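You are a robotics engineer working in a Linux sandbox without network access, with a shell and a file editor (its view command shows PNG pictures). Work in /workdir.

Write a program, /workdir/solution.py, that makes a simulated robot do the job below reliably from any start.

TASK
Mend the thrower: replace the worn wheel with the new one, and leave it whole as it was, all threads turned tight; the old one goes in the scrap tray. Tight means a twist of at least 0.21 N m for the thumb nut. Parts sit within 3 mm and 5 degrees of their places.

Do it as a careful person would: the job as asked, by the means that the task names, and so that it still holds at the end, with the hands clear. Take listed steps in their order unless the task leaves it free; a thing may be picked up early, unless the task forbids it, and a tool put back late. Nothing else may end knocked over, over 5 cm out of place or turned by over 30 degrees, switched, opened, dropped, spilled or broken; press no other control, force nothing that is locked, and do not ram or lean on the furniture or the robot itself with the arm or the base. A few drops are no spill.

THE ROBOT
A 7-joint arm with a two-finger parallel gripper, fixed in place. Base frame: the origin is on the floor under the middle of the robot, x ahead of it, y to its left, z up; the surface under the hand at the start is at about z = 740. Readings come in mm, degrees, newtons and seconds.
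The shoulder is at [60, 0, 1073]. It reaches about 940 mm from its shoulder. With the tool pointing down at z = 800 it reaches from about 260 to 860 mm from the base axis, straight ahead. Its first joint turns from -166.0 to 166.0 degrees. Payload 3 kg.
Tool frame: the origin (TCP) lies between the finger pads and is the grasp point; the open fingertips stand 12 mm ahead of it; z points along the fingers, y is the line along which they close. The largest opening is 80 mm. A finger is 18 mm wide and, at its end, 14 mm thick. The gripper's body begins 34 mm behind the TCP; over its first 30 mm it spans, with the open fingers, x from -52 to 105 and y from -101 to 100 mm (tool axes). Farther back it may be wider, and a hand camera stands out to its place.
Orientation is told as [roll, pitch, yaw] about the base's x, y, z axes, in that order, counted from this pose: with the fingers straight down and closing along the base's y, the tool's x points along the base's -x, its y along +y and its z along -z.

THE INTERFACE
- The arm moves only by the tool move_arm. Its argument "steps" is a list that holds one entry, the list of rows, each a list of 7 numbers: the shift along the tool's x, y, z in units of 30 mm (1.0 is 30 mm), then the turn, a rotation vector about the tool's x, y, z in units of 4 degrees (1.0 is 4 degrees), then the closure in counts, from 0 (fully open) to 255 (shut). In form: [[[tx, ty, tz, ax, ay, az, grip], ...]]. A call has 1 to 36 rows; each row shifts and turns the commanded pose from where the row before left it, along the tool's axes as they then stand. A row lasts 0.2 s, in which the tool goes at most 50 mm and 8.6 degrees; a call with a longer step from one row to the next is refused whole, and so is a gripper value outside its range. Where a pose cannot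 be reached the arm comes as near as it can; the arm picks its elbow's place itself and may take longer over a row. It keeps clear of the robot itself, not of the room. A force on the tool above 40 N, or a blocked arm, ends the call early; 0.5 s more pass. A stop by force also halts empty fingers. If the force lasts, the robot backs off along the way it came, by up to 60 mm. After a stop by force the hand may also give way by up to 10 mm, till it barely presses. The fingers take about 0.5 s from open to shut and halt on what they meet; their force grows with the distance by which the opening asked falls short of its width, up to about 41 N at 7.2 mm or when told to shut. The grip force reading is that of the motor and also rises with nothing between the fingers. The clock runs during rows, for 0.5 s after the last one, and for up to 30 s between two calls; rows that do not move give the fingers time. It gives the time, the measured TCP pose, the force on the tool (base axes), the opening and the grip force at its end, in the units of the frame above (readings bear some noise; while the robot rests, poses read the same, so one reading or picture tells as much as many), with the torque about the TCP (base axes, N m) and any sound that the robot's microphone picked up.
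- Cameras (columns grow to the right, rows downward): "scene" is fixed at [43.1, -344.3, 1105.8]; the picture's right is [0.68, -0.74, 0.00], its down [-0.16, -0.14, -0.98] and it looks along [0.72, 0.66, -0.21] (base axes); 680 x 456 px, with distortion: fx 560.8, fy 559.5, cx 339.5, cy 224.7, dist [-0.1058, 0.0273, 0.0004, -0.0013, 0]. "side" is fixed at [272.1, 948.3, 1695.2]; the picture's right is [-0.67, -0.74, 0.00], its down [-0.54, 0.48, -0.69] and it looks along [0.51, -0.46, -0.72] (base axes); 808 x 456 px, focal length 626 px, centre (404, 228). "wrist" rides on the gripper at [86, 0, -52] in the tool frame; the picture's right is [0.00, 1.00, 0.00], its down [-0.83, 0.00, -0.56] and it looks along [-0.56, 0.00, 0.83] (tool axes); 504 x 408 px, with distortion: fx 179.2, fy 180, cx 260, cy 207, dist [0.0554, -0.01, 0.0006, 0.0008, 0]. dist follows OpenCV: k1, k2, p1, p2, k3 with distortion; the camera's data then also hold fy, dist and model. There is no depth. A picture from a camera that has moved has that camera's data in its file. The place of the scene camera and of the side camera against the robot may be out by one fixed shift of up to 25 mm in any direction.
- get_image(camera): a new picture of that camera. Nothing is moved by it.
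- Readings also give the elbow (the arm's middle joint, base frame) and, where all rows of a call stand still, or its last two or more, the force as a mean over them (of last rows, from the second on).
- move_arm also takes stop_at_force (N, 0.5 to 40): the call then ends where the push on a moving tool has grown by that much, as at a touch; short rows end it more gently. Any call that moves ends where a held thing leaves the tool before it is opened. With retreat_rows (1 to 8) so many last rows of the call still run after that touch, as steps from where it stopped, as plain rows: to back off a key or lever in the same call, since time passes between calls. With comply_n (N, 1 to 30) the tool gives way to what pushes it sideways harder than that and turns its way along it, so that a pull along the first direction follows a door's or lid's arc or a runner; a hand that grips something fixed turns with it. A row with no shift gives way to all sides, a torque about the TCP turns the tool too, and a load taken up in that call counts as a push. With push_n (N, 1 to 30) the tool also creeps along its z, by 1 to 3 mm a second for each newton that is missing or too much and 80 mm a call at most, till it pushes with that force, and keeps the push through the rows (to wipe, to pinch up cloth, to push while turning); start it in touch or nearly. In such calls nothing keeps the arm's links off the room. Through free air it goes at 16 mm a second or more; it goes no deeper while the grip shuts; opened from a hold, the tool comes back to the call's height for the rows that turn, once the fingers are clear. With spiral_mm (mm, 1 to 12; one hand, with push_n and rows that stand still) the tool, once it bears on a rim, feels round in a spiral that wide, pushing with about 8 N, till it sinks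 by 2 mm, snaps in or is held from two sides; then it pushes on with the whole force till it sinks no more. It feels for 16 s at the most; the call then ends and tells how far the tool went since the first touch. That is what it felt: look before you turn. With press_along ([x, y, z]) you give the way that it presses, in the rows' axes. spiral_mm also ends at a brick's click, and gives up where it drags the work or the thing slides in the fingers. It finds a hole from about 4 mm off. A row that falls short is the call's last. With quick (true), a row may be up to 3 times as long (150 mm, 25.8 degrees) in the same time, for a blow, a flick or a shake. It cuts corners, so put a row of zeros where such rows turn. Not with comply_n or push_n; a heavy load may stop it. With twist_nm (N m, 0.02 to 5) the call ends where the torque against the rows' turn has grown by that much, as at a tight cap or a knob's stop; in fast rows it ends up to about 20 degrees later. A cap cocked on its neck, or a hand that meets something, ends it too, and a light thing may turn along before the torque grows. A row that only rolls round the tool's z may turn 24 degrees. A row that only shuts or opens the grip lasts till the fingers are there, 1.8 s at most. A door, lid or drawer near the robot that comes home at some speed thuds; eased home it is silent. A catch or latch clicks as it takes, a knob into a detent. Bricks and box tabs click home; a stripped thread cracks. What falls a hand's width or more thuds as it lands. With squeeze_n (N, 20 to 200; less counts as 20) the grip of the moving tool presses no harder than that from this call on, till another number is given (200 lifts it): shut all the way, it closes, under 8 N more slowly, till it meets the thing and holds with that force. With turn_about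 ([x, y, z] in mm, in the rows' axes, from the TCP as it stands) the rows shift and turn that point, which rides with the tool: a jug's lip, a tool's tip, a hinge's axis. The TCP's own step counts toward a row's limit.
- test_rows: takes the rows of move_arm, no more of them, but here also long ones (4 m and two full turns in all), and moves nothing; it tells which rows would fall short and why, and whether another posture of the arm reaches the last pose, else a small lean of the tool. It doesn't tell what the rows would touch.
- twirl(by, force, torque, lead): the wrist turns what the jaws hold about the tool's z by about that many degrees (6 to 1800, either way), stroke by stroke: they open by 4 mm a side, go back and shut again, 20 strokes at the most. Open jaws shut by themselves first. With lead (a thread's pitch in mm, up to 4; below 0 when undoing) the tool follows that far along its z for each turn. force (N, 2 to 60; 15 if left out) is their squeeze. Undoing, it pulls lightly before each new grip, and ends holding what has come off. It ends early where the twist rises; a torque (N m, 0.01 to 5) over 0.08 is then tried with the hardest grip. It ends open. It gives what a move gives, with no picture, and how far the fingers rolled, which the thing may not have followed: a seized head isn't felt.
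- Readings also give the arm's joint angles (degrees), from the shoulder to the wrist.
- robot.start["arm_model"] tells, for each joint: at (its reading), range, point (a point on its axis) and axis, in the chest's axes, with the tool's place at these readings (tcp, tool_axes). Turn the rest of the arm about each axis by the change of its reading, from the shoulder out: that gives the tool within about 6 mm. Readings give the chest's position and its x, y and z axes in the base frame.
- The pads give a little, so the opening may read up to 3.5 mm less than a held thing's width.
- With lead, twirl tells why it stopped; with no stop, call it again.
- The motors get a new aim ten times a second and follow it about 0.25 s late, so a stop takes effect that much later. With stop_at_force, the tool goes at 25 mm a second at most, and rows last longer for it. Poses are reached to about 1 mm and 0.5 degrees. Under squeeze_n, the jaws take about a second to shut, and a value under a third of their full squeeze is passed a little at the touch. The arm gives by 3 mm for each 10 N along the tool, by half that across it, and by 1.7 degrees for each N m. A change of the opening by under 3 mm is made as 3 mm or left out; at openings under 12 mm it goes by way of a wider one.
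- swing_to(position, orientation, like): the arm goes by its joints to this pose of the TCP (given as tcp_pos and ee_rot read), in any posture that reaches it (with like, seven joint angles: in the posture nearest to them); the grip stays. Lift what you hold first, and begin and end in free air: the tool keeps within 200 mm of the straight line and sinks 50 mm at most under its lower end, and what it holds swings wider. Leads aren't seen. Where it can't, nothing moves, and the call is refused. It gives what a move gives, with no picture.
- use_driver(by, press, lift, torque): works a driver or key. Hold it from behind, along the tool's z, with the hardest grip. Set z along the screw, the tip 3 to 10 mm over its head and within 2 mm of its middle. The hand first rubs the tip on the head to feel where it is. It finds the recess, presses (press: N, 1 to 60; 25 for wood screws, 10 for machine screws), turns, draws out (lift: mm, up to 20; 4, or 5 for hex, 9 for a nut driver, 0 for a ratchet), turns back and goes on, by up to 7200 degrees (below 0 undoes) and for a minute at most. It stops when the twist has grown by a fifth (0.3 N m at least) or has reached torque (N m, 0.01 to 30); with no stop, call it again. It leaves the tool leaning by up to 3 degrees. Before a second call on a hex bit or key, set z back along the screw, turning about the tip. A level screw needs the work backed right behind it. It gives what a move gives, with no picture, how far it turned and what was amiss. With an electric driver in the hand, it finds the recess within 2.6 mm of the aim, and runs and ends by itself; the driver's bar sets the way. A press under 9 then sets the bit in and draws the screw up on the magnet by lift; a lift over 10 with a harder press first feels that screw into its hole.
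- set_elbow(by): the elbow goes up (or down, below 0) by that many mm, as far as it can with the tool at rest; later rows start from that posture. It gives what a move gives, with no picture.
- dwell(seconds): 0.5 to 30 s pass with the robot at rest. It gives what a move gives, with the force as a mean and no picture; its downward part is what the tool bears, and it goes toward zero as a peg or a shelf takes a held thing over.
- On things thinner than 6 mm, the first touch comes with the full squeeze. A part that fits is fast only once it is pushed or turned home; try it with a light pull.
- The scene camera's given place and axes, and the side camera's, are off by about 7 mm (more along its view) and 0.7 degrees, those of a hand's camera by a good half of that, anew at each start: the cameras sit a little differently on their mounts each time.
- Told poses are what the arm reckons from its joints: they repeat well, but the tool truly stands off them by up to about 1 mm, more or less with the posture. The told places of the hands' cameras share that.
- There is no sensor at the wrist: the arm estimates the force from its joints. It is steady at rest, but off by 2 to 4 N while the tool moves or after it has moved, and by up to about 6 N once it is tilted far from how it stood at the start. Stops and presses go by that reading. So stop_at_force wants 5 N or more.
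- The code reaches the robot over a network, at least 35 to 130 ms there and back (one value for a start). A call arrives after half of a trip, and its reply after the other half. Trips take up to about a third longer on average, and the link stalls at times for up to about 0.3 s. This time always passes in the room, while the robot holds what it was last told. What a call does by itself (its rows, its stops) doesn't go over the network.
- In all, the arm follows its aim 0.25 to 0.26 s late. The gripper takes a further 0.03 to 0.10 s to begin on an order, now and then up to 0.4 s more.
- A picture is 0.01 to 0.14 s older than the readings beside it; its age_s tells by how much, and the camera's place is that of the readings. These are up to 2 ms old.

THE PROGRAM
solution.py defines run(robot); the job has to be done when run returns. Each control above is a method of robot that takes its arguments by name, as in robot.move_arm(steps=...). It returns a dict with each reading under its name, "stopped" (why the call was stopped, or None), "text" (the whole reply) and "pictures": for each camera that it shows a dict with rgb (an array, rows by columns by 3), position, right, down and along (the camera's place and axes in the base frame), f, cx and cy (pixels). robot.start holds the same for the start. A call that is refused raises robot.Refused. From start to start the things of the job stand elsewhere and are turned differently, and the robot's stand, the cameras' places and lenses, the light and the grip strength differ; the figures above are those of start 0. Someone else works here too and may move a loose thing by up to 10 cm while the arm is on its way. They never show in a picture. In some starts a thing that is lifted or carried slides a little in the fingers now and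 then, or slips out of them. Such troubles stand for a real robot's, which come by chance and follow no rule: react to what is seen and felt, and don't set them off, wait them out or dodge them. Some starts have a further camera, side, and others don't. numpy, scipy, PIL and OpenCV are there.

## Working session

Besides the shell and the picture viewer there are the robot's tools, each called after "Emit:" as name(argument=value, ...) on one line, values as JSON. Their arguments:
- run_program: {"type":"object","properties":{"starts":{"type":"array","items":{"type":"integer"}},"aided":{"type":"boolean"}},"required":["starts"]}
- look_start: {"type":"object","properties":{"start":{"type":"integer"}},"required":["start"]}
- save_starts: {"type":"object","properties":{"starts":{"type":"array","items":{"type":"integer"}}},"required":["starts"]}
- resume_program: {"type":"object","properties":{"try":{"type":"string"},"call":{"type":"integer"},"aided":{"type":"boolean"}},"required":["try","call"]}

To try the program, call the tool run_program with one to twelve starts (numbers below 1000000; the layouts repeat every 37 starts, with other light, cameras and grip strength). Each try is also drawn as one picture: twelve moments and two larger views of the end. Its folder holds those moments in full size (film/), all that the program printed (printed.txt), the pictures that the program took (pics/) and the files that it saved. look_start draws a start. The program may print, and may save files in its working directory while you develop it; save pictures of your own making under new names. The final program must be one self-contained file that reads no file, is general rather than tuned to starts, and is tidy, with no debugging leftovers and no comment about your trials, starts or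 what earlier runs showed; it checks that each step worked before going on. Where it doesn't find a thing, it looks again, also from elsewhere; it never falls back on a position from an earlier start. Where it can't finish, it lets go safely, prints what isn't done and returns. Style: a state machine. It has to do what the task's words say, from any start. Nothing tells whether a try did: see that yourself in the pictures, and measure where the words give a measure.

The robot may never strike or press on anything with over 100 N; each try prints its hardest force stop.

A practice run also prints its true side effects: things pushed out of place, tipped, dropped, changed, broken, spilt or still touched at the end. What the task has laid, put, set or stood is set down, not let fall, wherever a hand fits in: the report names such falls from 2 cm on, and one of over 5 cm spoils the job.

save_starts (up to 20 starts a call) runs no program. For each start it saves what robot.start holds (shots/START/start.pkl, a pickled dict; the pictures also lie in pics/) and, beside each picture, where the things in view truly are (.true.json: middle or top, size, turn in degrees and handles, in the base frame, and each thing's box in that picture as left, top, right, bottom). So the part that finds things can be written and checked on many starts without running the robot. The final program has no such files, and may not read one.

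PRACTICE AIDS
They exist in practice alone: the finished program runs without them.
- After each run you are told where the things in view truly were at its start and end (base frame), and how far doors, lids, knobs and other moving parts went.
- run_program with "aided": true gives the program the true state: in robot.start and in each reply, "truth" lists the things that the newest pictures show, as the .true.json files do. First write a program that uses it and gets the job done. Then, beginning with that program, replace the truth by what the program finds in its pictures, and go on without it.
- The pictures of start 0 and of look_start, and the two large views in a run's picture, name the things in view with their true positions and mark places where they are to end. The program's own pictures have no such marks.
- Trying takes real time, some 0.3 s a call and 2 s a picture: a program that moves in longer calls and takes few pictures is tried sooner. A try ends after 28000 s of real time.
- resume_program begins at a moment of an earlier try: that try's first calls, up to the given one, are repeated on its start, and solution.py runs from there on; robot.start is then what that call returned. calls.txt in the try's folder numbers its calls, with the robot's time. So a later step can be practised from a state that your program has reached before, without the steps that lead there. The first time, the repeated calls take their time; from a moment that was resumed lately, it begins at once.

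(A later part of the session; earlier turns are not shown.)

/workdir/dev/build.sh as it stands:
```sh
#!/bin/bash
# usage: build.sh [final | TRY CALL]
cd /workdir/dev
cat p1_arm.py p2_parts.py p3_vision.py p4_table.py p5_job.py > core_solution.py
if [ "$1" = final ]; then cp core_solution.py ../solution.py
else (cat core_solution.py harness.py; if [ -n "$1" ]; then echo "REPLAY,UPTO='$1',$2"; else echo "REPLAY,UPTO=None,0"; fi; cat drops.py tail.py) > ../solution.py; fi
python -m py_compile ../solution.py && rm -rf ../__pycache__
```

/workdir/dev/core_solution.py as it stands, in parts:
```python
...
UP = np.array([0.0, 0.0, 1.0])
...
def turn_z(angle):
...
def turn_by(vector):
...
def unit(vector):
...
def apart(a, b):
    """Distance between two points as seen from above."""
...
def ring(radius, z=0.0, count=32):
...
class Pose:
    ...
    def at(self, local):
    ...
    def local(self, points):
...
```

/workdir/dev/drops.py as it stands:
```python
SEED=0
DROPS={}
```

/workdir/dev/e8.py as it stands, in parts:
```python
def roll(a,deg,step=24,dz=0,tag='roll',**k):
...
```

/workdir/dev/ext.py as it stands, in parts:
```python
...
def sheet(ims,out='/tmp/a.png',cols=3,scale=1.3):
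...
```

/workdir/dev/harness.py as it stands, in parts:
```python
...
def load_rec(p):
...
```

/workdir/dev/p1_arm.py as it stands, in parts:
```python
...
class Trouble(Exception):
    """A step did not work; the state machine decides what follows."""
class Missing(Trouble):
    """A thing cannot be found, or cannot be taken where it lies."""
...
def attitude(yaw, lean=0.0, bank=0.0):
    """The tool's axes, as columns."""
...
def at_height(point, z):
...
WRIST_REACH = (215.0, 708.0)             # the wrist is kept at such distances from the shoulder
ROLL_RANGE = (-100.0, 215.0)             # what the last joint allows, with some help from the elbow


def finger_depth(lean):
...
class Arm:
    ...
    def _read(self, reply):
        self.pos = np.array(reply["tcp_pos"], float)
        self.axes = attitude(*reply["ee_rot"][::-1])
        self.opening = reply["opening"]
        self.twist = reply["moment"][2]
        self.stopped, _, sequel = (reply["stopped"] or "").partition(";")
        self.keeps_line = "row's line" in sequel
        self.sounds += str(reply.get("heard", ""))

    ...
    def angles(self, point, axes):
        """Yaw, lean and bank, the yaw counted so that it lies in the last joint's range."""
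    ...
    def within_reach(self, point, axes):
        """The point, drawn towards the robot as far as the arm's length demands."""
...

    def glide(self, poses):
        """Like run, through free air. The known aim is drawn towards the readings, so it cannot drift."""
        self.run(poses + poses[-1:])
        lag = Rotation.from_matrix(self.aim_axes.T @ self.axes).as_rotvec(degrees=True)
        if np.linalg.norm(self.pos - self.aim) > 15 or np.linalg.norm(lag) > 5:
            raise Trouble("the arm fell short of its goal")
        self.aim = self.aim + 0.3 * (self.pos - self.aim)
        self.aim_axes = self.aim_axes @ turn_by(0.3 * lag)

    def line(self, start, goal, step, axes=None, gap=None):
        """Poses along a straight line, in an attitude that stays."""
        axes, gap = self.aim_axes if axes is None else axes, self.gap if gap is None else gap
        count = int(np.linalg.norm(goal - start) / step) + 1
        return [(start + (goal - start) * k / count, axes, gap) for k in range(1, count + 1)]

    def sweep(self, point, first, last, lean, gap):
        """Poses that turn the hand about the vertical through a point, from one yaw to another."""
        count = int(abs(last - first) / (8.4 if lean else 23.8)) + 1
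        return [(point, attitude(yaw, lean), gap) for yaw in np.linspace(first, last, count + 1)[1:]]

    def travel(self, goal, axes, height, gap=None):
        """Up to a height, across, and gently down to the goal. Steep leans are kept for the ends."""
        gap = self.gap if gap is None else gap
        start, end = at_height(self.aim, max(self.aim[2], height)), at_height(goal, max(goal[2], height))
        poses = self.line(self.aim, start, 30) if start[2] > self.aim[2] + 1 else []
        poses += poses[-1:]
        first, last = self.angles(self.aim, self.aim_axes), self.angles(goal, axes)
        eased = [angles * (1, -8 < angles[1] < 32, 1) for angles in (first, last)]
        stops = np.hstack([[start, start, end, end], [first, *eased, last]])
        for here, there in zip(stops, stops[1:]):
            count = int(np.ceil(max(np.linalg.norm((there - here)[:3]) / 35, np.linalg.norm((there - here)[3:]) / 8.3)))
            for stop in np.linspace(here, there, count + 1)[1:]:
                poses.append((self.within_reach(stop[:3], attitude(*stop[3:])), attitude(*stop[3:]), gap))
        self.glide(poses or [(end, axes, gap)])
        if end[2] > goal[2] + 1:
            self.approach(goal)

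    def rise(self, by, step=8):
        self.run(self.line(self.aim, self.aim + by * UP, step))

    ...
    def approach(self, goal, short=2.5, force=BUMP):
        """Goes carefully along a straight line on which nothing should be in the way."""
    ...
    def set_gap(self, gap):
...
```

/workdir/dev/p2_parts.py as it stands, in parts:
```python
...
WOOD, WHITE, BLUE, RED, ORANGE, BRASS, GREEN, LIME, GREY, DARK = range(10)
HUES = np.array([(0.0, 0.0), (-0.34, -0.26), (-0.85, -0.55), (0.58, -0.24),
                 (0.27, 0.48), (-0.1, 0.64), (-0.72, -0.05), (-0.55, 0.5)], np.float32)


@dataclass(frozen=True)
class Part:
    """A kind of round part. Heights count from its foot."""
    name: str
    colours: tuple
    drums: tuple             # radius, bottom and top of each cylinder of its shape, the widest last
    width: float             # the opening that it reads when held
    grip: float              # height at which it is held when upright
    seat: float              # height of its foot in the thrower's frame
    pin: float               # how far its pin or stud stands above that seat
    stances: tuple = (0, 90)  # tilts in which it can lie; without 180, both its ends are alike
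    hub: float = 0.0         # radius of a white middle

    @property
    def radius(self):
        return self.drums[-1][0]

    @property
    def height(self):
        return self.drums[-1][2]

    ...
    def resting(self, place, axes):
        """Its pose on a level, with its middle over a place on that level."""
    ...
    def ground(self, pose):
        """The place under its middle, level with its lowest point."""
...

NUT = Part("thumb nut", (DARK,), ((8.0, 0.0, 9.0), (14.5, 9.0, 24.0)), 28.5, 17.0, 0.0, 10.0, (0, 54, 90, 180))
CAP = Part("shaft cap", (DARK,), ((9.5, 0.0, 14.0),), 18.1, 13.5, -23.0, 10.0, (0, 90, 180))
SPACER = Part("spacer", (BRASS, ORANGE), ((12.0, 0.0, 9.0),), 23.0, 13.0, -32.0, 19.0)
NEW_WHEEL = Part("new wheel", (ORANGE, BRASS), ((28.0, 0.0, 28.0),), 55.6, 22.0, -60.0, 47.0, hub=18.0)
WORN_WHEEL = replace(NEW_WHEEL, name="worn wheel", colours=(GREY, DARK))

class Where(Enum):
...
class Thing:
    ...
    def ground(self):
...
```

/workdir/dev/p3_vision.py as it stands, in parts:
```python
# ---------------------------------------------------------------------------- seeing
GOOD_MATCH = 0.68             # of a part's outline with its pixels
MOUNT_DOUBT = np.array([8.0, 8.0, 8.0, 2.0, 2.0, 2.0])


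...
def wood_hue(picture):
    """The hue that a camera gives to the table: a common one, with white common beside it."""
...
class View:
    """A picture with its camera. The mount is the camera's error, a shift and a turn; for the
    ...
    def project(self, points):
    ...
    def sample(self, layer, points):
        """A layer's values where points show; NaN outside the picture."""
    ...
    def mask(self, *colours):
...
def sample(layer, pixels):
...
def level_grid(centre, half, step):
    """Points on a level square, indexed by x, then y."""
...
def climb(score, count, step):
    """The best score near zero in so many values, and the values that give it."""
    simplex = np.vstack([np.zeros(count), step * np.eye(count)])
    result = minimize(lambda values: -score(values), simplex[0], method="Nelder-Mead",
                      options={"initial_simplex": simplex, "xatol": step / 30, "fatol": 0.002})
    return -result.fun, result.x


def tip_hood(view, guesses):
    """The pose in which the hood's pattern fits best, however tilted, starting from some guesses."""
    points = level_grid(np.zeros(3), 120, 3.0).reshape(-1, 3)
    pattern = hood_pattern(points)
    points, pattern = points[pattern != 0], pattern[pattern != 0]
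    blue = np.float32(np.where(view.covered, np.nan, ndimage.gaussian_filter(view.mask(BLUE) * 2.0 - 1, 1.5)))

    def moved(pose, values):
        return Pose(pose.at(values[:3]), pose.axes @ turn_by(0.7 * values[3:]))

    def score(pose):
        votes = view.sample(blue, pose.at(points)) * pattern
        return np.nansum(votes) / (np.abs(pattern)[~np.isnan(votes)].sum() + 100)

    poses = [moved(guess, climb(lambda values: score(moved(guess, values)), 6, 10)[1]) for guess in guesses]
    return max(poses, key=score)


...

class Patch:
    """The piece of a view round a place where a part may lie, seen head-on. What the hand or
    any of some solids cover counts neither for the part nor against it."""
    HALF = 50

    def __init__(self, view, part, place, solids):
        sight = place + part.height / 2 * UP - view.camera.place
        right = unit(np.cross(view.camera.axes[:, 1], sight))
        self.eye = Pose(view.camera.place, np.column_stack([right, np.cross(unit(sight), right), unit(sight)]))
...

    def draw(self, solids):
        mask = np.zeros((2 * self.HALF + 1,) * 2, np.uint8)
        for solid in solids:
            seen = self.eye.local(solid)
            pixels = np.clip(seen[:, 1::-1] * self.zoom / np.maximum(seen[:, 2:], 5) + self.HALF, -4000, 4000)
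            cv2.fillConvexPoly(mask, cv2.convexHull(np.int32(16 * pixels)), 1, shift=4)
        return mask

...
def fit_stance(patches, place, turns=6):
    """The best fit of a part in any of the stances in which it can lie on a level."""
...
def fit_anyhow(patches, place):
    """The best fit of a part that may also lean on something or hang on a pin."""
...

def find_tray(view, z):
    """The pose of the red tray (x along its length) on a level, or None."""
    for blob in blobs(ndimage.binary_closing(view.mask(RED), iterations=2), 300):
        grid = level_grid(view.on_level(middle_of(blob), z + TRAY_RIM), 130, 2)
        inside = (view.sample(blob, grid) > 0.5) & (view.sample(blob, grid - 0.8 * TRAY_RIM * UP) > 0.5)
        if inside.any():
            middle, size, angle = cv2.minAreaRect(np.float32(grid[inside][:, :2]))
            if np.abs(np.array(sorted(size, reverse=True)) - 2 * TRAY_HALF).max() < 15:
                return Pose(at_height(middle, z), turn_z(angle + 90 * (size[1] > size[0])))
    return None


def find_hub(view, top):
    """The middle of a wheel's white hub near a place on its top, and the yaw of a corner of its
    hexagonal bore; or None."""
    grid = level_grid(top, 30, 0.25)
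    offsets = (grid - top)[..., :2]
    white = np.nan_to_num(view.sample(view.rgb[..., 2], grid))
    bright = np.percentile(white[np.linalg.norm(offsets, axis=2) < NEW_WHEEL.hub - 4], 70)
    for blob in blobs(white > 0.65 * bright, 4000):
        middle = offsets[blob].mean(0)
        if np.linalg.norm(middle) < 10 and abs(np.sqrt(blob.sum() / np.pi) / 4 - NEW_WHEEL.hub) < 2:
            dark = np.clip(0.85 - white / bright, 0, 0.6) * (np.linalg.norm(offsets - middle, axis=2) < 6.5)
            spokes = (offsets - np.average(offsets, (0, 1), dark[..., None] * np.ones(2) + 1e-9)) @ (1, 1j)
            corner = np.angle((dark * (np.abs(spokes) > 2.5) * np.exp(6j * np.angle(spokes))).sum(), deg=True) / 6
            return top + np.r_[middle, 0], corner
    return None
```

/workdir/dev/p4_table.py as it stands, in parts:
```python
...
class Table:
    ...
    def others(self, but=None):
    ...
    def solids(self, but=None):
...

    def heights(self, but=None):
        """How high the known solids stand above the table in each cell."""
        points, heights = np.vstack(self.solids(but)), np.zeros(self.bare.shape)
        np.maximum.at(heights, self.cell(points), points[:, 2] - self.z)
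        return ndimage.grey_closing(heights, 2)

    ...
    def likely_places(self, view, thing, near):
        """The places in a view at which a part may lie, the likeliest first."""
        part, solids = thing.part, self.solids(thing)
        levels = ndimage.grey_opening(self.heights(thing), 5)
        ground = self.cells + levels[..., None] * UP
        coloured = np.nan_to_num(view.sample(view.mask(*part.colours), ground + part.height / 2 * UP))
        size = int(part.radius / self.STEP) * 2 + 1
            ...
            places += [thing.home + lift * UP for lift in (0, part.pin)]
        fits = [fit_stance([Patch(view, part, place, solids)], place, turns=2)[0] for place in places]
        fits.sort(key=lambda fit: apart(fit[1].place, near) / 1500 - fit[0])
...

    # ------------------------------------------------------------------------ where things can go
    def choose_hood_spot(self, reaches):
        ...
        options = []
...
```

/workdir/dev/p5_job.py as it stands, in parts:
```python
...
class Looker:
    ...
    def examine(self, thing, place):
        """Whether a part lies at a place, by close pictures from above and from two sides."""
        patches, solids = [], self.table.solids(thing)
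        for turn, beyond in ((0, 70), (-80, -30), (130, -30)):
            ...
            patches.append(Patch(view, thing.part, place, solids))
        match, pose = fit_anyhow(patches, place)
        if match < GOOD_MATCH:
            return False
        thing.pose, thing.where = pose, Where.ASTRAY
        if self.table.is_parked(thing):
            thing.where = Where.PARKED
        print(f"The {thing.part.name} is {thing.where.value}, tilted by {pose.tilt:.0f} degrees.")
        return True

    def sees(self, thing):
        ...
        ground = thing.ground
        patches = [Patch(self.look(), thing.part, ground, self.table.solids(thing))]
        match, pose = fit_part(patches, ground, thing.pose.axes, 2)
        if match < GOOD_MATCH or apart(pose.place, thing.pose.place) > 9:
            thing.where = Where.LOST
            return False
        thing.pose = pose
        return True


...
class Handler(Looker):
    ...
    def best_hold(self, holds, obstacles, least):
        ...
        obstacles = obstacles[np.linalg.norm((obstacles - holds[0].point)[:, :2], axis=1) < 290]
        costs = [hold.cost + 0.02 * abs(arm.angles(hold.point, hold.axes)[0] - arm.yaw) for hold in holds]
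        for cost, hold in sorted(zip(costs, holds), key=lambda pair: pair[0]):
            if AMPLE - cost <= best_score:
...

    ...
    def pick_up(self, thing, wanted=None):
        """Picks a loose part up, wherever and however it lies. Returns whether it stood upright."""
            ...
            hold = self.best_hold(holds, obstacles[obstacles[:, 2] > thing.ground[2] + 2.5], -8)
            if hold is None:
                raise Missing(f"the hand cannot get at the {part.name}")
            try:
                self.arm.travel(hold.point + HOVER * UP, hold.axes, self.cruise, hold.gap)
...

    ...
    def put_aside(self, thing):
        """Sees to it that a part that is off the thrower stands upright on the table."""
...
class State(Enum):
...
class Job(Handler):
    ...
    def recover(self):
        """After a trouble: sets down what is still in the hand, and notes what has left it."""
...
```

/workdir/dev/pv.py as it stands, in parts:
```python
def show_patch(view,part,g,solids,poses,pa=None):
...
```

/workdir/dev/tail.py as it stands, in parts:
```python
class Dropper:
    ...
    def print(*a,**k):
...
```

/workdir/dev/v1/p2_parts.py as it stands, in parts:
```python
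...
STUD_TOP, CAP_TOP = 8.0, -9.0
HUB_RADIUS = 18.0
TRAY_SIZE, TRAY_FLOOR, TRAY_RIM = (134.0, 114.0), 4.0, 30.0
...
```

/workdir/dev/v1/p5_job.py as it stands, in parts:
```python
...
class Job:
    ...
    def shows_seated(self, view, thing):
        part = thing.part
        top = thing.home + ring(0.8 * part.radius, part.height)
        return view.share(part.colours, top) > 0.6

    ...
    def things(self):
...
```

```bash
cd /workdir/dev; python - <<'E'
s=open('p3_vision.py').read()
old=s[s.index("class Patch:"):s.index("    def draw(self, solids):")]
print(old)
E
cat > t17.py <<'E'
from dv import *
import pickle
exec(open('pv.py').read())
PARTS={p.name:p for p in (NUT,CAP,SPACER,NEW_WHEEL,WORN_WHEEL)}; TN={'thumb nut':'thumb nut','shaft cap':'shaft cap','spacer':'brass spacer','new wheel':'new wheel','worn wheel':'worn wheel'}
ims=[]
for a in sys.argv[1:]:
    run,calls=a.split(':'); E=pickle.load(open(f'data/{run}.pkl','rb')); wood=wood_hue(load_rec(run)[0][2]['pictures']['wrist'])
    if not calls: print(run,[(e['call'],e['part'],e['found']) for e in E]); continue
    for e in E:
        if str(e['call']) not in calls.split(','): continue
        part=PARTS[e['part']]; views=[View(p,wood,m,Pose(t,ax),op) for p,m,t,ax,op,tr in e['views']]
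        patches=[Patch(v,part,e['place'],e['solids']) for v in views]
        fits=fit_stance(patches,e['place']); m,pose=fit_anyhow(patches,e['place'])
        tr=[t for v in e['views'] for t in v[5] if t['name']==TN[e['part']] and apart(t['centre'],e['place'])<30]
        print(run,e['call'],e['part'],e['place'],tr and (tr[0]['centre'],tr[0]['tilt']),'best',round(m,2),round(pose.tilt),pose.at(part.height/2*UP),[(round(p.tilt),round(float(x),2)) for x,p in fits[:8]])
        for v,pa in zip(views,patches): ims+=[(str(e['call']),x) for x in show_patch(v,part,e['place'],e['solids'],[pose,fits[0][1]],pa)]
if ims: sheet(ims,cols=6,scale=1)
E
python t17.py 020_start5: 020_start7: 020_start11: 020_start9:
```

```text
class Patch:
    """The piece of a view round a place where a part may lie, seen head-on. What the hand or
    any of some solids cover counts neither for the part nor against it."""
    HALF = 50

    def __init__(self, view, part, place, solids):
        sight = place + part.height / 2 * UP - view.camera.place
        right = unit(np.cross(view.camera.axes[:, 1], sight))
        self.eye = Pose(view.camera.place, np.column_stack([right, np.cross(unit(sight), right), unit(sight)]))
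        step = (1.5 * part.radius + 22) / self.HALF
        self.part, self.zoom = part, np.linalg.norm(sight) / step
        points = self.eye.at(step * level_grid(self.zoom * UP, self.HALF, 1.0))
        hidden = self.draw([solid[solid[:, 2] > place[2] + 3] for solid in solids if solid[:, 2].max() > place[2] + 3])
        self.shown = (view.sample(~view.covered, points) > 0.5) & ~ndimage.binary_dilation(hidden, iterations=2)
        coloured = view.sample(view.mask(*part.colours), points) > 0.5
        if part.colours == (DARK,):          # the blur of the picture eats into dark things
            coloured = ndimage.binary_dilation(coloured)
        self.coloured = ndimage.gaussian_filter(np.float32(coloured), 0.7)
        self.border = cv2.getStructuringElement(cv2.MORPH_ELLIPSE, (2 * round(0.35 * part.radius / step) + 1,) * 2)


020_start5 [(18, 'new wheel', True), (106, 'shaft cap', True)]
020_start7 [(18, 'new wheel', True), (47, 'thumb nut', True), (159, 'thumb nut', True), (256, 'spacer', True), (302, 'worn wheel', False), (312, 'worn wheel', False), (325, 'worn wheel', False), (331, 'worn wheel', False), (344, 'worn wheel', False), (369, 'worn wheel', False), (379, 'worn wheel', True), (404, 'worn wheel', False), (410, 'worn wheel', False), (419, 'worn wheel', False), (450, 'worn wheel', False), (462, 'worn wheel', True), (476, 'worn wheel', True), (504, 'worn wheel', False)]
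020_start11 [(18, 'new wheel', True), (71, 'thumb nut', True), (85, 'thumb nut', True)]
020_start9 [(18, 'new wheel', True), (155, 'worn wheel', True), (195, 'worn wheel', False), (210, 'worn wheel', False), (218, 'worn wheel', False), (229, 'worn wheel', False), (240, 'worn wheel', False), (273, 'worn wheel', False), (295, 'worn wheel', False)]
```

```bash
cd /workdir/dev; python t17.py 020_start5:106 020_start7:47,159 020_start11:71
```

```text
020_start5 106 shaft cap [473.94 433.89 739.8 ] ([475.0, 432.0, 747.0], 180) best 0.82 115 [473.86 432.93 750.35] [(90, 0.8), (90, 0.8), (90, 0.8), (90, 0.8), (0, 0.79), (180, 0.79), (90, 0.79), (90, 0.79)]
020_start7 47 thumb nut [672.11 342.25 855.  ] ([677.0, 342.0, 868.0], 65) best 0.85 54 [676.21 342.68 868.53] [(54, 0.85), (54, 0.85), (54, 0.85), (0, 0.84), (54, 0.84), (54, 0.84), (54, 0.82), (90, 0.82)]
020_start7 159 thumb nut [508.98 428.91 740.  ] ([505.0, 428.0, 752.0], 0) best 0.87 0 [504.64 427.8  752.  ] [(0, 0.87), (54, 0.84), (54, 0.84), (54, 0.83), (54, 0.81), (54, 0.81), (54, 0.81), (90, 0.8)]
020_start11 71 thumb nut [456.76 342.98 763.9 ] ([457.0, 340.0, 752.0], 0) best 0.84 171 [456.48 340.7  762.32] [(180, 0.62), (54, 0.52), (54, 0.52), (54, 0.52), (54, 0.52), (54, 0.51), (54, 0.51), (90, 0.5)]
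```

View /tmp/a.png

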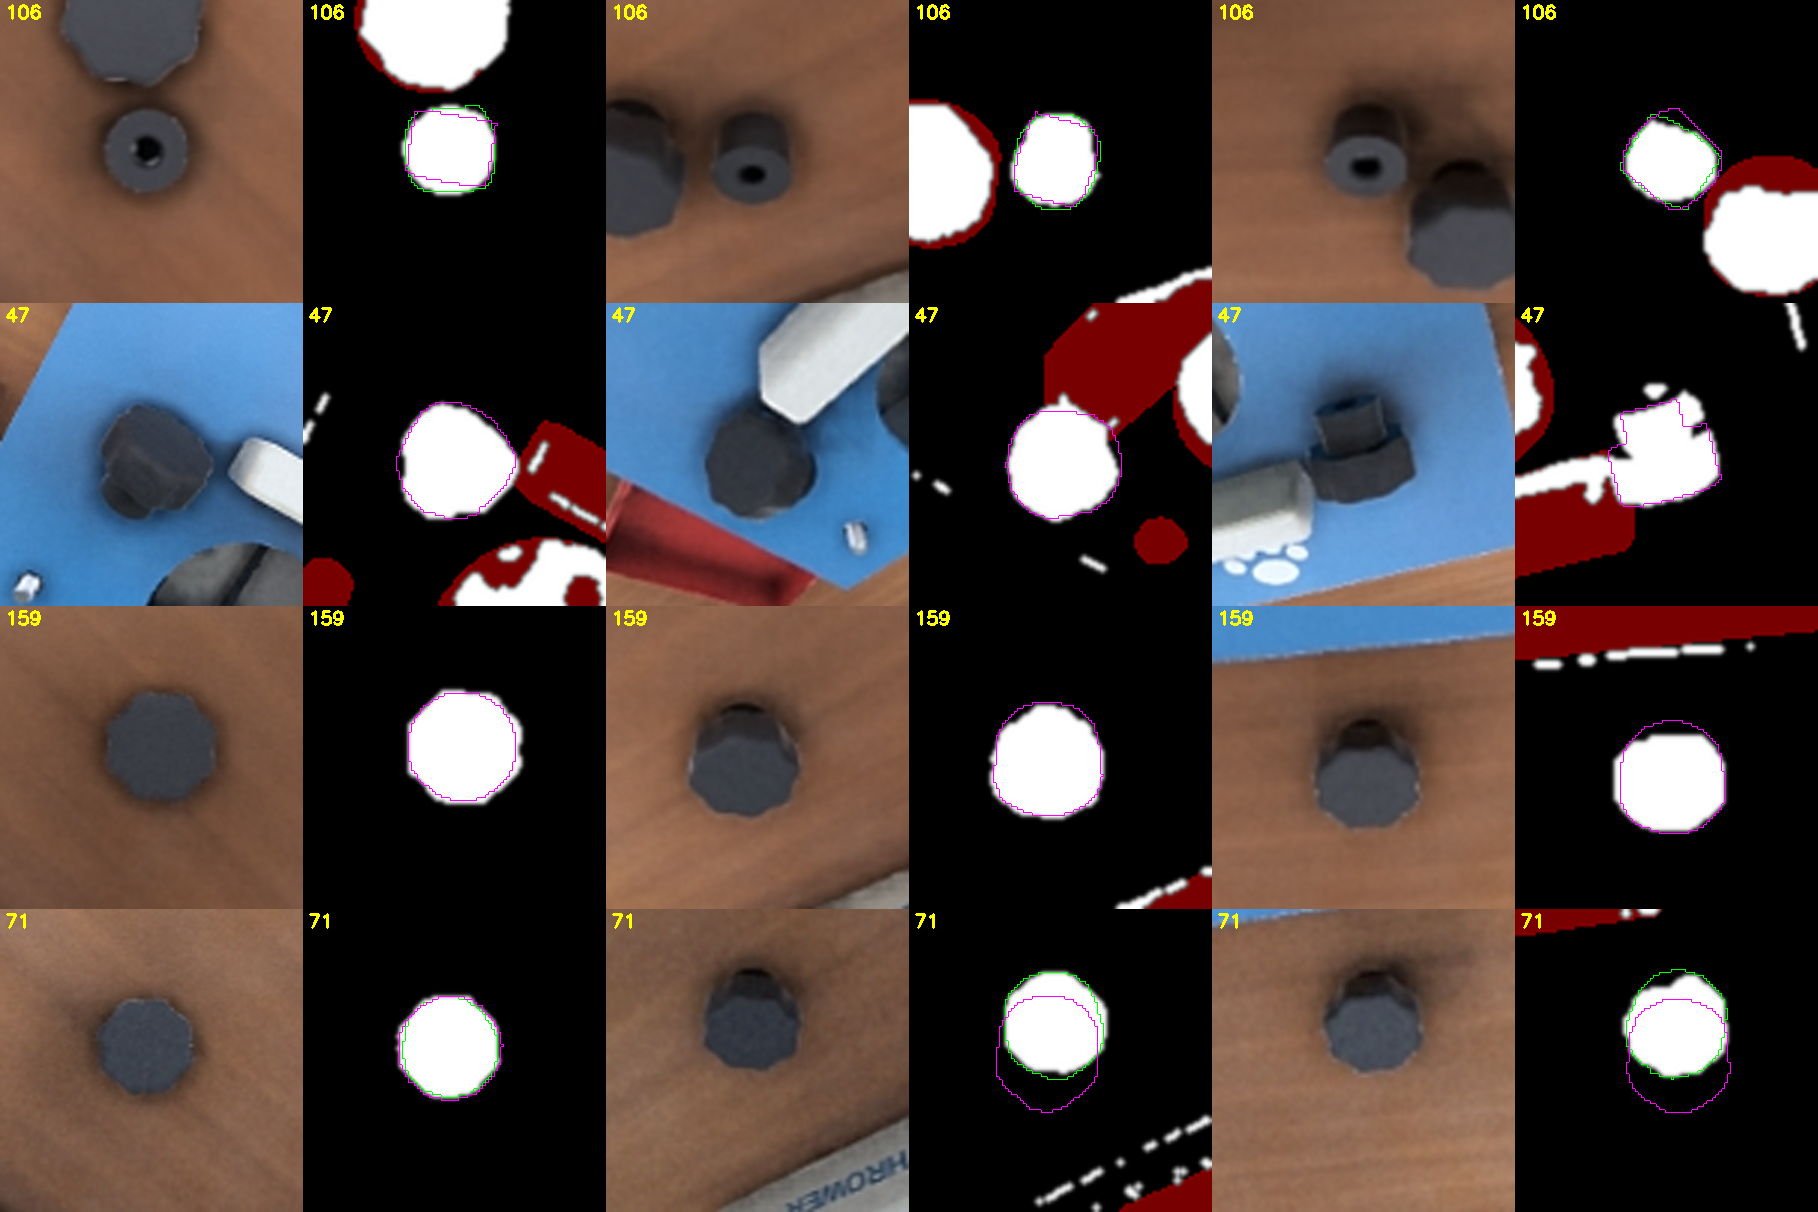

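```bash
cd /workdir/dev; python - <<'E'
s=open('p3_vision.py').read()
old=s[s.index("class Patch:"):s.index("def find_tray(view, z):")]
new='''class Patch:
    """The piece of a view round a place where a part may lie, seen head-on. What the hand or
    any of some solids cover counts neither for the part nor against it."""
    HALF = 50

    def __init__(self, view, part, place, solids):
        sight = place + part.height / 2 * UP - view.camera.place
        right = unit(np.cross(view.camera.axes[:, 1], sight))
        self.eye = Pose(view.camera.place, np.column_stack([right, np.cross(unit(sight), right), unit(sight)]))
        step = (1.5 * part.radius + 22) / self.HALF
        self.part, self.zoom = part, np.linalg.norm(sight) / step
        points = self.eye.at(step * level_grid(self.zoom * UP, self.HALF, 1.0))
        hidden = np.zeros(points.shape[:2], np.uint8)
        for solid in solids:
            cv2.fillConvexPoly(hidden, cv2.convexHull(self.pixels(solid)), 1, shift=4)
        self.shown = (view.sample(~view.covered, points) > 0.5) & ~ndimage.binary_dilation(hidden, iterations=2)
        self.light = np.nan_to_num(view.sample(view.light, points))
        coloured = view.sample(view.mask(*part.colours), points) > 0.5
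        if part.colours == (DARK,):          # the blur of the picture eats into dark things
            coloured = ndimage.binary_dilation(coloured)
        self.coloured = ndimage.gaussian_filter(np.float32(coloured), 0.7)
        self.border = cv2.getStructuringElement(cv2.MORPH_ELLIPSE, (2 * round(0.35 * part.radius / step) + 1,) * 2)

    def pixels(self, points):
        """Where points show, in sixteenths of a pixel."""
        seen = self.eye.local(points)
        return np.int32(16 * np.clip(seen[..., 1::-1] * self.zoom / np.maximum(seen[..., 2:], 5) + self.HALF, -999, 999))

    def render(self, pose):
        """How bright the part would be in a pose, lit from above; zero beside it."""
        part, image = self.part, np.zeros(self.shown.shape, np.float32)
        eye, up = pose.local(self.eye.place), pose.axes[2]
        outward = ring(1.0) + np.roll(ring(1.0), -1, 0)
        drums = list(zip(self.pixels(pose.at(part.rims)), part.drums))
        for rims, (radius, low, high) in drums[::1 if eye[2] > part.drums[0][2] else -1]:
            lower, upper = np.split(rims, 2)
            sides = np.stack([lower, upper, np.roll(upper, -1, 0), np.roll(lower, -1, 0)], 1)
            facing = outward @ eye > 2 * radius
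            faces = [*zip(sides[facing], outward[facing] @ up / 2)]
            faces += [(lower, -up[2])] * int(eye[2] < low) + [(upper, up[2])] * int(eye[2] > high)
            for corners, rise in faces:
                cv2.fillConvexPoly(image, corners, PLAIN + rise, shift=4)
        for z, radius, tone in part.marks:
            if (eye[2] - z) * (z - part.height / 2) > 0:
                cv2.fillConvexPoly(image, self.pixels(pose.at(ring(radius, z))), tone, shift=4)
        return image

    def compare(self, pose):
        """For a pose: the area on which picture and part agree, the area that either claims, and
        the sums from which the correlation of their brightness follows."""
        image = self.render(pose)
        inside = np.uint8(image > 0)
        around = cv2.dilate(inside, self.border) > inside
        body = (inside > 0) & (image < HUB)
        shown = body & self.shown
        claimed = 0.85 * shown.sum() + 0.15 * body.sum() + self.coloured[around & self.shown].sum()
        core = (cv2.erode(inside, np.ones((5, 5))) > 0) & self.shown
        pairs = np.array([cv2.GaussianBlur(image, (0, 0), 1.2)[core], self.light[core]])
        pairs -= pairs.sum(1, keepdims=True) / (core.sum() + 1e-6)
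        return self.coloured[shown].sum(), claimed + 1, pairs[0] @ pairs[1], *(pairs ** 2).sum(1)


@dataclass
class Fit:
    pose: Pose
    match: float             # of the outlines, from 0 to 1
    shading: float           # correlation of the brightness within them

    @property
    def score(self):
        return self.match + SHADING_WEIGHT * self.shading


def fit_part(patches, place, axes, freedom):
    """The best fit of a part to some patches. It starts resting on a place; with a freedom of 2
    it may shift, with 3 turn too, with 6 also rise and tip."""
    def fit_at(values):
        x, y, turn, lift, *tip = np.r_[values, np.zeros(6 - freedom)]
        turned = turn_z(5 * turn) @ axes @ turn_by((3 * tip[0], 3 * tip[1], 0))
        pose = patches[0].part.resting(place + (x, y, abs(lift)), turned)
        agreed, claimed, product, drawn, seen = np.sum([patch.compare(pose) for patch in patches], 0)
        return Fit(pose, agreed / claimed, product / np.sqrt((drawn + 0.01 * claimed) * (seen + 0.001 * claimed)))

    return fit_at(climb(lambda values: fit_at(values).score, freedom, 4))


def fit_stance(patches, place, turns=6):
    """The fits of a part in the stances in which it can lie on a level, the best first."""
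    part = patches[0].part
    fits = [fit_part(patches, place, turn_z(turn) @ turn_by((0, tilt, 0)), 3 if tilt % 180 else 2)
            for tilt in part.stances for turn in np.linspace(0, 360, turns if tilt % 180 else 1, endpoint=False)]
    return sorted(fits, key=lambda fit: -fit.score)


def fit_anyhow(patches, place):
    """The best fit of a part that may also lean on something or hang on a pin."""
    fits = fit_stance(patches, place)
    free = max((fit_part(patches, patches[0].part.ground(fit.pose), fit.pose.axes, 6) for fit in fits[:4]),
               key=lambda fit: fit.score)
    return free if free.score > fits[0].score + 0.07 else fits[0]


'''
s=s.replace(old,new)
s=s.replace('''    """The best score near zero in so many values, and the values that give it."""''','''    """So many values near zero that give the best score."""''')
s=s.replace('''    result = minimize(lambda values: -score(values), simplex[0], method="Nelder-Mead",
                      options={"initial_simplex": simplex, "xatol": step / 30, "fatol": 0.002})
    return -result.fun, result.x''','''    return minimize(lambda values: -score(values), simplex[0], method="Nelder-Mead",
                    options={"initial_simplex": simplex, "xatol": step / 30, "fatol": 0.002}).x''')
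s=s.replace("6, 10)[1]) for guess","6, 10)) for guess")
s=s.replace("GOOD_MATCH = 0.68             # of a part's outline with its pixels\n","GOOD_MATCH = 0.68             # of a part's outline with its pixels\nSHADING_WEIGHT = 0.3\n")
open('p3_vision.py','w').write(s)
s=open('p2_parts.py').read()
s=s.replace("    hub: float = 0.0         # radius of a white middle\n","    marks: tuple = ()        # height, radius and brightness of each disc that shows on an end\n")
s=s.replace('''(-0.55, 0.5)], np.float32)
''','''(-0.55, 0.5)], np.float32)
BORE, PLAIN, HUB = 0.5, 2.0, 4.5         # brightness of a hole, of an upright side, and of a white middle
HUB_RADIUS = 18.0
''')
old=s[s.index('NUT = Part('):s.index('WORN_WHEEL =')]
s=s.replace(old,'''NUT = Part("thumb nut", (DARK,), ((9.0, 0.0, 12.0), (14.5, 12.0, 24.0)), width=28.5, grip=18.0, seat=0.0, pin=10.0,
           stances=(0, 65, 90, 180), marks=((0.0, 3.2, BORE),))
CAP = Part("shaft cap", (DARK,), ((9.3, 0.0, 14.0),), width=18.1, grip=13.5, seat=-23.0, pin=10.0,
           stances=(0, 90, 180), marks=((0.0, 3.5, BORE),))
SPACER = Part("spacer", (BRASS, ORANGE), ((12.0, 0.0, 9.0),), width=23.0, grip=13.0, seat=-32.0, pin=19.0)
NEW_WHEEL = Part("new wheel", (ORANGE, BRASS), ((28.0, 0.0, 28.0),), width=55.6, grip=22.0, seat=-60.0, pin=47.0,
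                 marks=((0.0, HUB_RADIUS + 1.5, HUB), (28.0, HUB_RADIUS + 1.5, HUB)))
''')
open('p2_parts.py','w').write(s)
for f in ('p3_vision.py',):
    s=open(f).read().replace('NEW_WHEEL.hub','HUB_RADIUS'); open(f,'w').write(s)
s=open('p4_table.py').read()
s=s.replace('''    def heights(self, but=None):''','''    def screens(self, thing, place):
        """The solids that may hide a part on a place, or be taken for it."""
        pieces = [solid[solid[:, 2] > place[2] + 3] for solid in self.solids(thing)]
        return [piece for piece in pieces if len(piece)] + [other.pose.at(other.part.solid) for other in self.others(thing)]

    def heights(self, but=None):''')
s=s.replace("        part, solids = thing.part, self.solids(thing)\n        levels","        part = thing.part\n        levels")
old=s[s.index("        fits = [fit_stance([Patch(view"):s.index("    # ------------------------------------------------------------------------ where things can go")]
s=s.replace(old,'''        fits = [fit_stance([Patch(view, part, place, self.screens(thing, place))], place, turns=2)[0] for place in places]
        fits.sort(key=lambda fit: apart(fit.pose.place, near) / 1500 - fit.score)
        return [part.ground(fit.pose) for fit in fits if fit.match > 0.45]

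''')
open('p4_table.py','w').write(s)
s=open('p5_job.py').read()
s=s.replace("patches, solids = [], self.table.solids(thing)","patches, solids = [], self.table.screens(thing, place)")
s=s.replace('''        match, pose = fit_anyhow(patches, place)
        if match < GOOD_MATCH:
            return False
        thing.pose, thing.where = pose, Where.ASTRAY''','''        fit = fit_anyhow(patches, place)
        if fit.match < GOOD_MATCH:
            return False
        thing.pose, thing.where = fit.pose, Where.ASTRAY''')
s=s.replace("tilted by {pose.tilt:.0f}","tilted by {fit.pose.tilt:.0f}")
s=s.replace('''self.table.solids(thing))]
        match, pose = fit_part(patches, ground, thing.pose.axes, 2)
        if match < GOOD_MATCH or apart(pose.place, thing.pose.place) > 9:''','''self.table.screens(thing, ground))]
        fit = fit_part(patches, ground, thing.pose.axes, 2)
        if fit.match < GOOD_MATCH or apart(fit.pose.place, thing.pose.place) > 9:''')
s=s.replace("        thing.pose = pose\n        return True","        thing.pose = fit.pose\n        return True")
open('p5_job.py','w').write(s)
E
./build.sh
cat > pv.py <<'E'
def show_patch(view,part,g,pa,pose):
    step=np.linalg.norm(g+part.height/2*UP-view.camera.place)/pa.zoom
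    px=view.project(pa.eye.at(step*level_grid(pa.zoom*UP,pa.HALF,1.0))).astype(np.float32)
    im=cv2.remap(view.rgb[:,:,::-1].copy(),px[...,0],px[...,1],cv2.INTER_CUBIC).clip(0,255).astype(np.uint8)
    r=pa.render(pose)
    m=np.dstack([r*70,r*70*0.6+pa.coloured*100,np.maximum(r*70*0.6,~pa.shown*120)]).clip(0,255).astype(np.uint8)
    return [cv2.resize(a[12:-12,12:-12],None,fx=2.5,fy=2.5,interpolation=cv2.INTER_CUBIC).transpose(1,0,2).copy() for a in (im,m)]
E
cat > t17.py <<'E'
from dv import *
import pickle
exec(open('pv.py').read())
PARTS={p.name:p for p in (NUT,CAP,SPACER,NEW_WHEEL,WORN_WHEEL)}; TN={'thumb nut':'thumb nut','shaft cap':'shaft cap','spacer':'brass spacer','new wheel':'new wheel','worn wheel':'worn wheel'}
ims=[]
for a in sys.argv[1:]:
    run,calls=a.split(':'); E=pickle.load(open(f'data/{run}.pkl','rb'))
    wood=wood_hue(pickle.load(open(f'../runs/{run}/rec.pkl','rb'))[2]['pictures']['wrist'])
    if not calls: print(run,[(e['call'],e['part'],e['found']) for e in E]); continue
    for e in E:
        if calls!='all' and str(e['call']) not in calls.split(','): continue
        part=PARTS[e['part']]; views=[View(p,wood,m,Pose(t,ax),op) for p,m,t,ax,op,tr in e['views']]
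        sol=e.get('screens') or [s[s[:,2]>e['place'][2]+3] for s in e['solids'] if s[:,2].max()>e['place'][2]+3]
        patches=[Patch(v,part,e['place'],sol) for v in views]; t=time.time()
        fits=fit_stance(patches,e['place']); f=fit_anyhow(patches,e['place']); t=time.time()-t
        tr=[t for v in e['views'] for t in v[5] if t['name']==TN[e['part']] and apart(t['centre'],e['place'])<30]
        best={}
        for x in fits: best.setdefault(round(x.pose.tilt),f'{x.match:.2f}/{x.shading:.2f}')
        print(run,e['call'],e['part'],tr and (tr[0]['centre'],tr[0]['tilt']),f'best {f.match:.2f}/{f.shading:.2f}',round(f.pose.tilt),f.pose.at(part.height/2*UP).round(),best,round(t,1))
        for v,pa in zip(views,patches): ims+=[(str(e['call']),x) for x in show_patch(v,part,e['place'],pa,f.pose)]
if ims: sheet(ims,cols=6 if len(ims)<30 else 12,scale=1 if len(ims)<30 else 0.8)
E
python t17.py 020_start5:106,18 020_start7:47,159,256 020_start9:155
```

```text
020_start5 18 new wheel ([730.0, 200.0, 754.0], 0) best 0.86/0.86 0 [730. 201. 754.] {0: '0.86/0.86', 90: '0.32/0.30'} 1.4
020_start5 106 shaft cap ([475.0, 432.0, 747.0], 180) best 0.78/0.79 180 [474. 432. 747.] {180: '0.78/0.79', 0: '0.79/0.43', 90: '0.77/0.19'} 1.0
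020_start7 47 thumb nut ([677.0, 342.0, 868.0], 65) best 0.83/0.33 0 [672. 343. 867.] {0: '0.83/0.33', 65: '0.84/0.25', 90: '0.79/0.38', 180: '0.76/0.05'} 2.0
020_start7 159 thumb nut ([505.0, 428.0, 752.0], 0) best 0.87/0.79 0 [505. 428. 752.] {0: '0.87/0.79', 90: '0.77/0.60', 65: '0.78/0.52', 180: '0.64/-0.09'} 2.2
020_start7 256 spacer ([576.0, 289.0, 744.0], 180) best 0.88/0.48 0 [577. 290. 744.] {0: '0.88/0.48', 90: '0.66/0.18'} 1.0
020_start9 155 worn wheel ([719.0, 102.0, 754.0], 0) best 0.86/0.87 0 [718. 102. 754.] {0: '0.86/0.87', 90: '0.36/0.27'} 1.2
```

View /tmp/a.png

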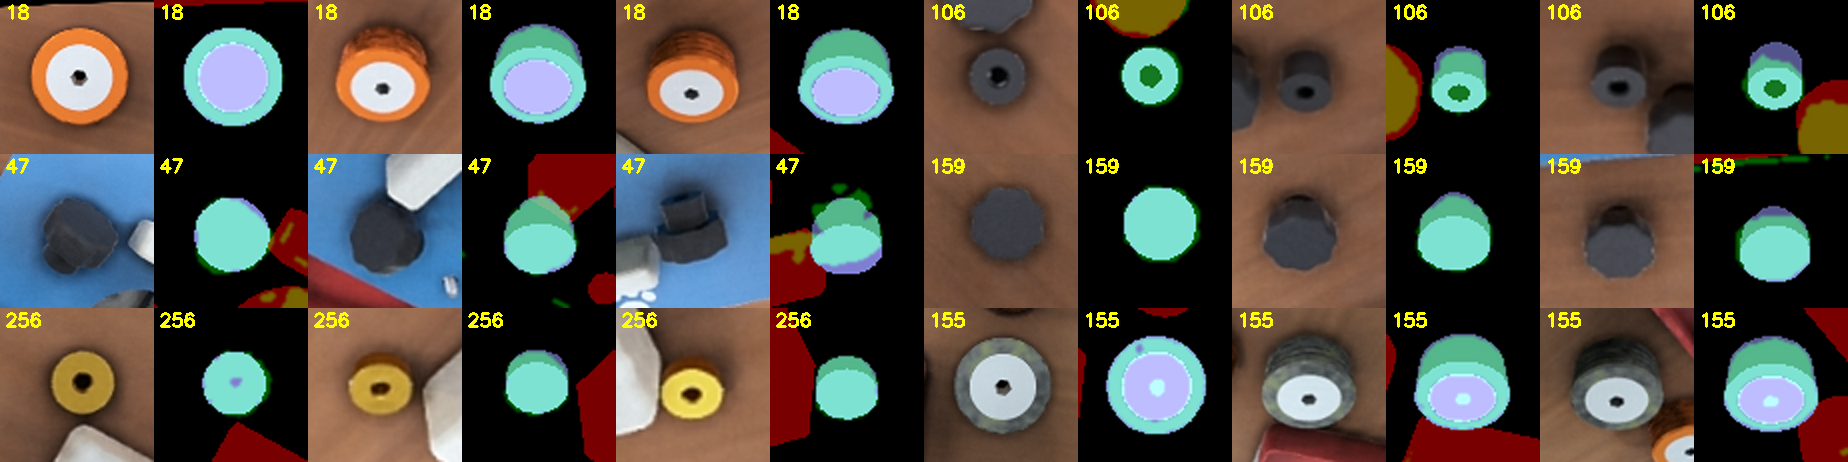

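```bash
cd /workdir/dev; python - <<'E'
s=open('p3_vision.py').read()
s=s.replace('''        coloured = view.sample(view.mask(*part.colours), points) > 0.5
        if part.colours''','''        coloured = view.sample(view.mask(*part.colours), points) > 0.5
        self.pure = ndimage.binary_erosion(coloured | (self.light < -0.6), iterations=2)
        if part.colours''')
s=s.replace("core = (cv2.erode(inside, np.ones((5, 5))) > 0) & self.shown","core = (cv2.erode(inside, np.ones((3, 3))) > 0) & self.shown & (self.pure | ~body)")
open('p3_vision.py','w').write(s)
s=open('p1_arm.py').read()
old=s[s.index("    def glide(self, poses):"):s.index("    def line(self, start")]
s=s.replace(old,'''    def glide(self, poses):
        """Like run, through free air. The known aim is drawn towards the readings, so it cannot drift."""
        for way in (poses, []):
            self.run(way + poses[-1:])
            miss = self.pos - self.aim
            lag = Rotation.from_matrix(self.aim_axes.T @ self.axes).as_rotvec(degrees=True)
            error = max(np.linalg.norm(miss) / 4, np.linalg.norm(lag) / 1.5)
            share = 0.0 if self.falls_short else 0.3 if error < 1 else 1.0
            self.aim, self.aim_axes = self.aim + share * miss, self.aim_axes @ turn_by(share * lag)
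            if share < 1:
                break
        if error > 4:
            raise Trouble("the arm fell short of its goal")

    def untwist(self):
        """High above the table, brings an arm that has wound itself up back to its plain posture."""
        bearing = self.bearing(self.aim)
        self.cross(at_height(self.shoulder + turn_z(bearing) @ (480, 0, 0), self.shoulder[2] + 20),
                   attitude(np.clip(self.yaw, bearing, bearing + 90)), self.aim[2] + 60, self.gap)
        self._read(self.robot.swing_to(position=self.pos.tolist(), orientation=[0.0, 0.0, bearing],
                                       like=[bearing, 0.0, 0.0, 120.0, 0.0, 60.0, 0.0]))
        self.aim, self.aim_axes = self.pos.copy(), self.axes.copy()

''')
old=s[s.index("    def travel(self, goal"):s.index("    def rise(self")]
s=s.replace(old,'''    def cross(self, end, axes, height, gap):
        """Up to a height and on to a pose. Steep leans are kept for the ends of the way."""
        start = at_height(self.aim, max(self.aim[2], height))
        poses = self.line(self.aim, start, 30) if start[2] > self.aim[2] + 1 else []
        poses += poses[-1:]
        first, last = self.angles(self.aim, self.aim_axes), self.angles(end, axes)
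        eased = [angles * (1, -8 < angles[1] < 32, 1) for angles in (first, last)]
        stops = np.hstack([[start, start, end, end], [first, *eased, last]])
        for here, there in zip(stops, stops[1:]):
            count = int(np.ceil(max(np.linalg.norm((there - here)[:3]) / 35, np.linalg.norm((there - here)[3:]) / 8.3)))
            for stop in np.linspace(here, there, count + 1)[1:]:
                poses.append((self.within_reach(stop[:3], attitude(*stop[3:])), attitude(*stop[3:]), gap))
        self.glide(poses or [(end, axes, gap)])

    def travel(self, goal, axes, height, gap=None):
        """Up to a height, across, and gently down to the goal."""
        if height and self.gap > 0 and abs(self.joints[2]) > WOUND_UP:
            self.untwist()
        self.cross(at_height(goal, max(goal[2], height)), axes, height, self.gap if gap is None else gap)
        if height > goal[2] + 1:
            self.approach(goal)

''')
s=s.replace('''        self.twist = reply["moment"][2]
''','''        self.twist, self.joints = reply["moment"][2], reply["joint angles"]
        self.falls_short = "out of reach" in reply["text"]
''')
s=s.replace('''ROLL_RANGE = (-100.0, 215.0)             # what the last joint allows, with some help from the elbow
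''','''ROLL_RANGE = (-100.0, 215.0)             # what the last joint allows, with some help from the elbow
WOUND_UP = 70.0                          # a turn of the upper arm beyond which it does not come back by itself
''')
open('p1_arm.py','w').write(s)
s=open('p5_job.py').read()
s=s.replace('''        costs = [hold.cost + 0.02 * abs(arm.angles(hold.point, hold.axes)[0] - arm.yaw) for hold in holds]
''','''        yaws = np.array([arm.angles(hold.point, hold.axes)[0] for hold in holds])
        rolls = yaws - arm.bearing(holds[0].point) - np.mean(ROLL_RANGE)
        costs = [hold.cost for hold in holds] + 0.02 * np.abs(yaws - arm.yaw) + 0.2 * np.maximum(np.abs(rolls) - 110, 0)
''')
s=s.replace('''            if hold is None:
                raise Missing(f"the hand cannot get at the {part.name}")''','''            if hold is None:
                thing.where = Where.LOST
                raise Missing(f"the hand cannot get at the {part.name}")''')
open('p5_job.py','w').write(s)
E
python - <<'E'
import pickle
o=pickle.load(open('/workdir/runs/021_start25/rec.pkl','rb'))[2]; print('text' in o, list(o))
E
cat >> tail.py <<'E'
if TORTURE:
    class Job(Job):
        def scrap_wheel(s):
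            rng=s.robot._r.rng; T=s.table.thrower
            for i in range(TORTURE):
                thing=[s.cap,s.nuts[0],s.spacer,s.cap,s.nuts[1],s.new_wheel,s.cap,s.nuts[0],s.spacer][(i+int(T.place[0]+T.place[1])//25)%9]
                print(f'== cycle {i} {thing.part.name}')
                if thing.where is Where.HELD or thing.where is Where.LOST: continue
                try:
                    s.pick_up(thing); a=s.arm; p0=a.aim.copy(); goal=p0+rng.uniform(0,1.05)*(T.place-p0)+rng.normal(0,25,3)
                    a.travel(at_height(goal,s.cruise),attitude(a.bearing(goal)+rng.uniform(-40,120),rng.choice([0,rng.uniform(0,30)])),s.cruise)
                    v=turn_z(rng.uniform(0,360))@(rng.uniform(0,20),0,0); g=a.opening+8
                    a.run([(a.aim+v*k,a.aim_axes,0 if k<2 else g) for k in (1,2,3,4)]); a.set_gap(0)
                except Trouble as e: print('before the drop:',e)
                n0=s.robot.n
                for k in range(3):
                    try:
                        s.recover(); s.put_aside(thing); break
                    except Trouble as e: print('trouble:',e)
                tr=[t for t in s.robot.get_image(camera='wrist').get('truth',[]) if t['name'].split()[-1]==thing.part.name.split()[-1] and apart(t['centre'],thing.pose.place)<15]
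                print('== result',thing.where.name,s.robot.n-n0,'calls',[(t['centre'],t['tilt']) for t in tr])
                if thing.where is not Where.PARKED: s.table.things.remove(thing); thing.where=Where.LOST
            return State.DONE
E
echo "SEED=0
TORTURE=9
DROPS={}" > drops.py; ./build.sh; python t17.py 020_start5:106,18 020_start7:47,159,256 020_start9:155
```

```text
True ['stopped', 'text', 'clock', 'tcp_pos', 'ee_rot', 'wrist_force', 'moment', 'opening', 'grasp_force', 'joint angles', 'elbow', 'chest position', 'chest axes', 'truth', 'pictures', 'arm_model']
020_start5 18 new wheel ([730.0, 200.0, 754.0], 0) best 0.86/0.86 0 [730. 201. 754.] {0: '0.86/0.86', 90: '0.33/0.64'} 1.4
020_start5 106 shaft cap ([475.0, 432.0, 747.0], 180) best 0.78/0.80 180 [474. 433. 747.] {180: '0.78/0.80', 0: '0.79/0.42', 90: '0.78/0.15'} 1.1
020_start7 47 thumb nut ([677.0, 342.0, 868.0], 65) best 0.85/0.24 65 [678. 342. 868.] {65: '0.85/0.24', 0: '0.82/0.28', 90: '0.80/0.35', 180: '0.76/0.06'} 2.3
020_start7 159 thumb nut ([505.0, 428.0, 752.0], 0) best 0.88/0.80 0 [505. 428. 752.] {0: '0.88/0.80', 65: '0.78/0.57', 90: '0.77/0.61', 180: '0.61/0.07'} 2.4
020_start7 256 spacer ([576.0, 289.0, 744.0], 180) best 0.88/0.53 0 [577. 290. 744.] {0: '0.88/0.53', 90: '0.66/0.33'} 0.9
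020_start9 155 worn wheel ([719.0, 102.0, 754.0], 0) best 0.86/0.88 0 [718. 102. 754.] {0: '0.86/0.88', 90: '0.35/0.66'} 1.2
```

```bash
cd /workdir/dev; python - <<'E'
s=open('p1_arm.py').read()
old=s[s.index("    def untwist(self):"):s.index("    def line(self, start")]
s=s.replace(old,'''    def unwind(self, height):
        """High above the table, brings an arm that has wound itself up back to its plain posture."""
        bearing = self.bearing(self.aim)
        self.cross(self.shoulder + turn_z(bearing) @ (480, 0, 20), attitude(bearing + 45), height, self.gap)
        with suppress(self.robot.Refused):
            self._read(self.robot.swing_to(position=self.pos.tolist(), orientation=[0.0, 0.0, bearing],
                                           like=[bearing, 0.0, 0.0, 120.0, 0.0, 60.0, 0.0]))
            self.aim, self.aim_axes = self.pos.copy(), self.axes.copy()

''').replace("self.untwist()","self.unwind(height)")
open('p1_arm.py','w').write(s)
E
./build.sh
```

```text
(no output)
```

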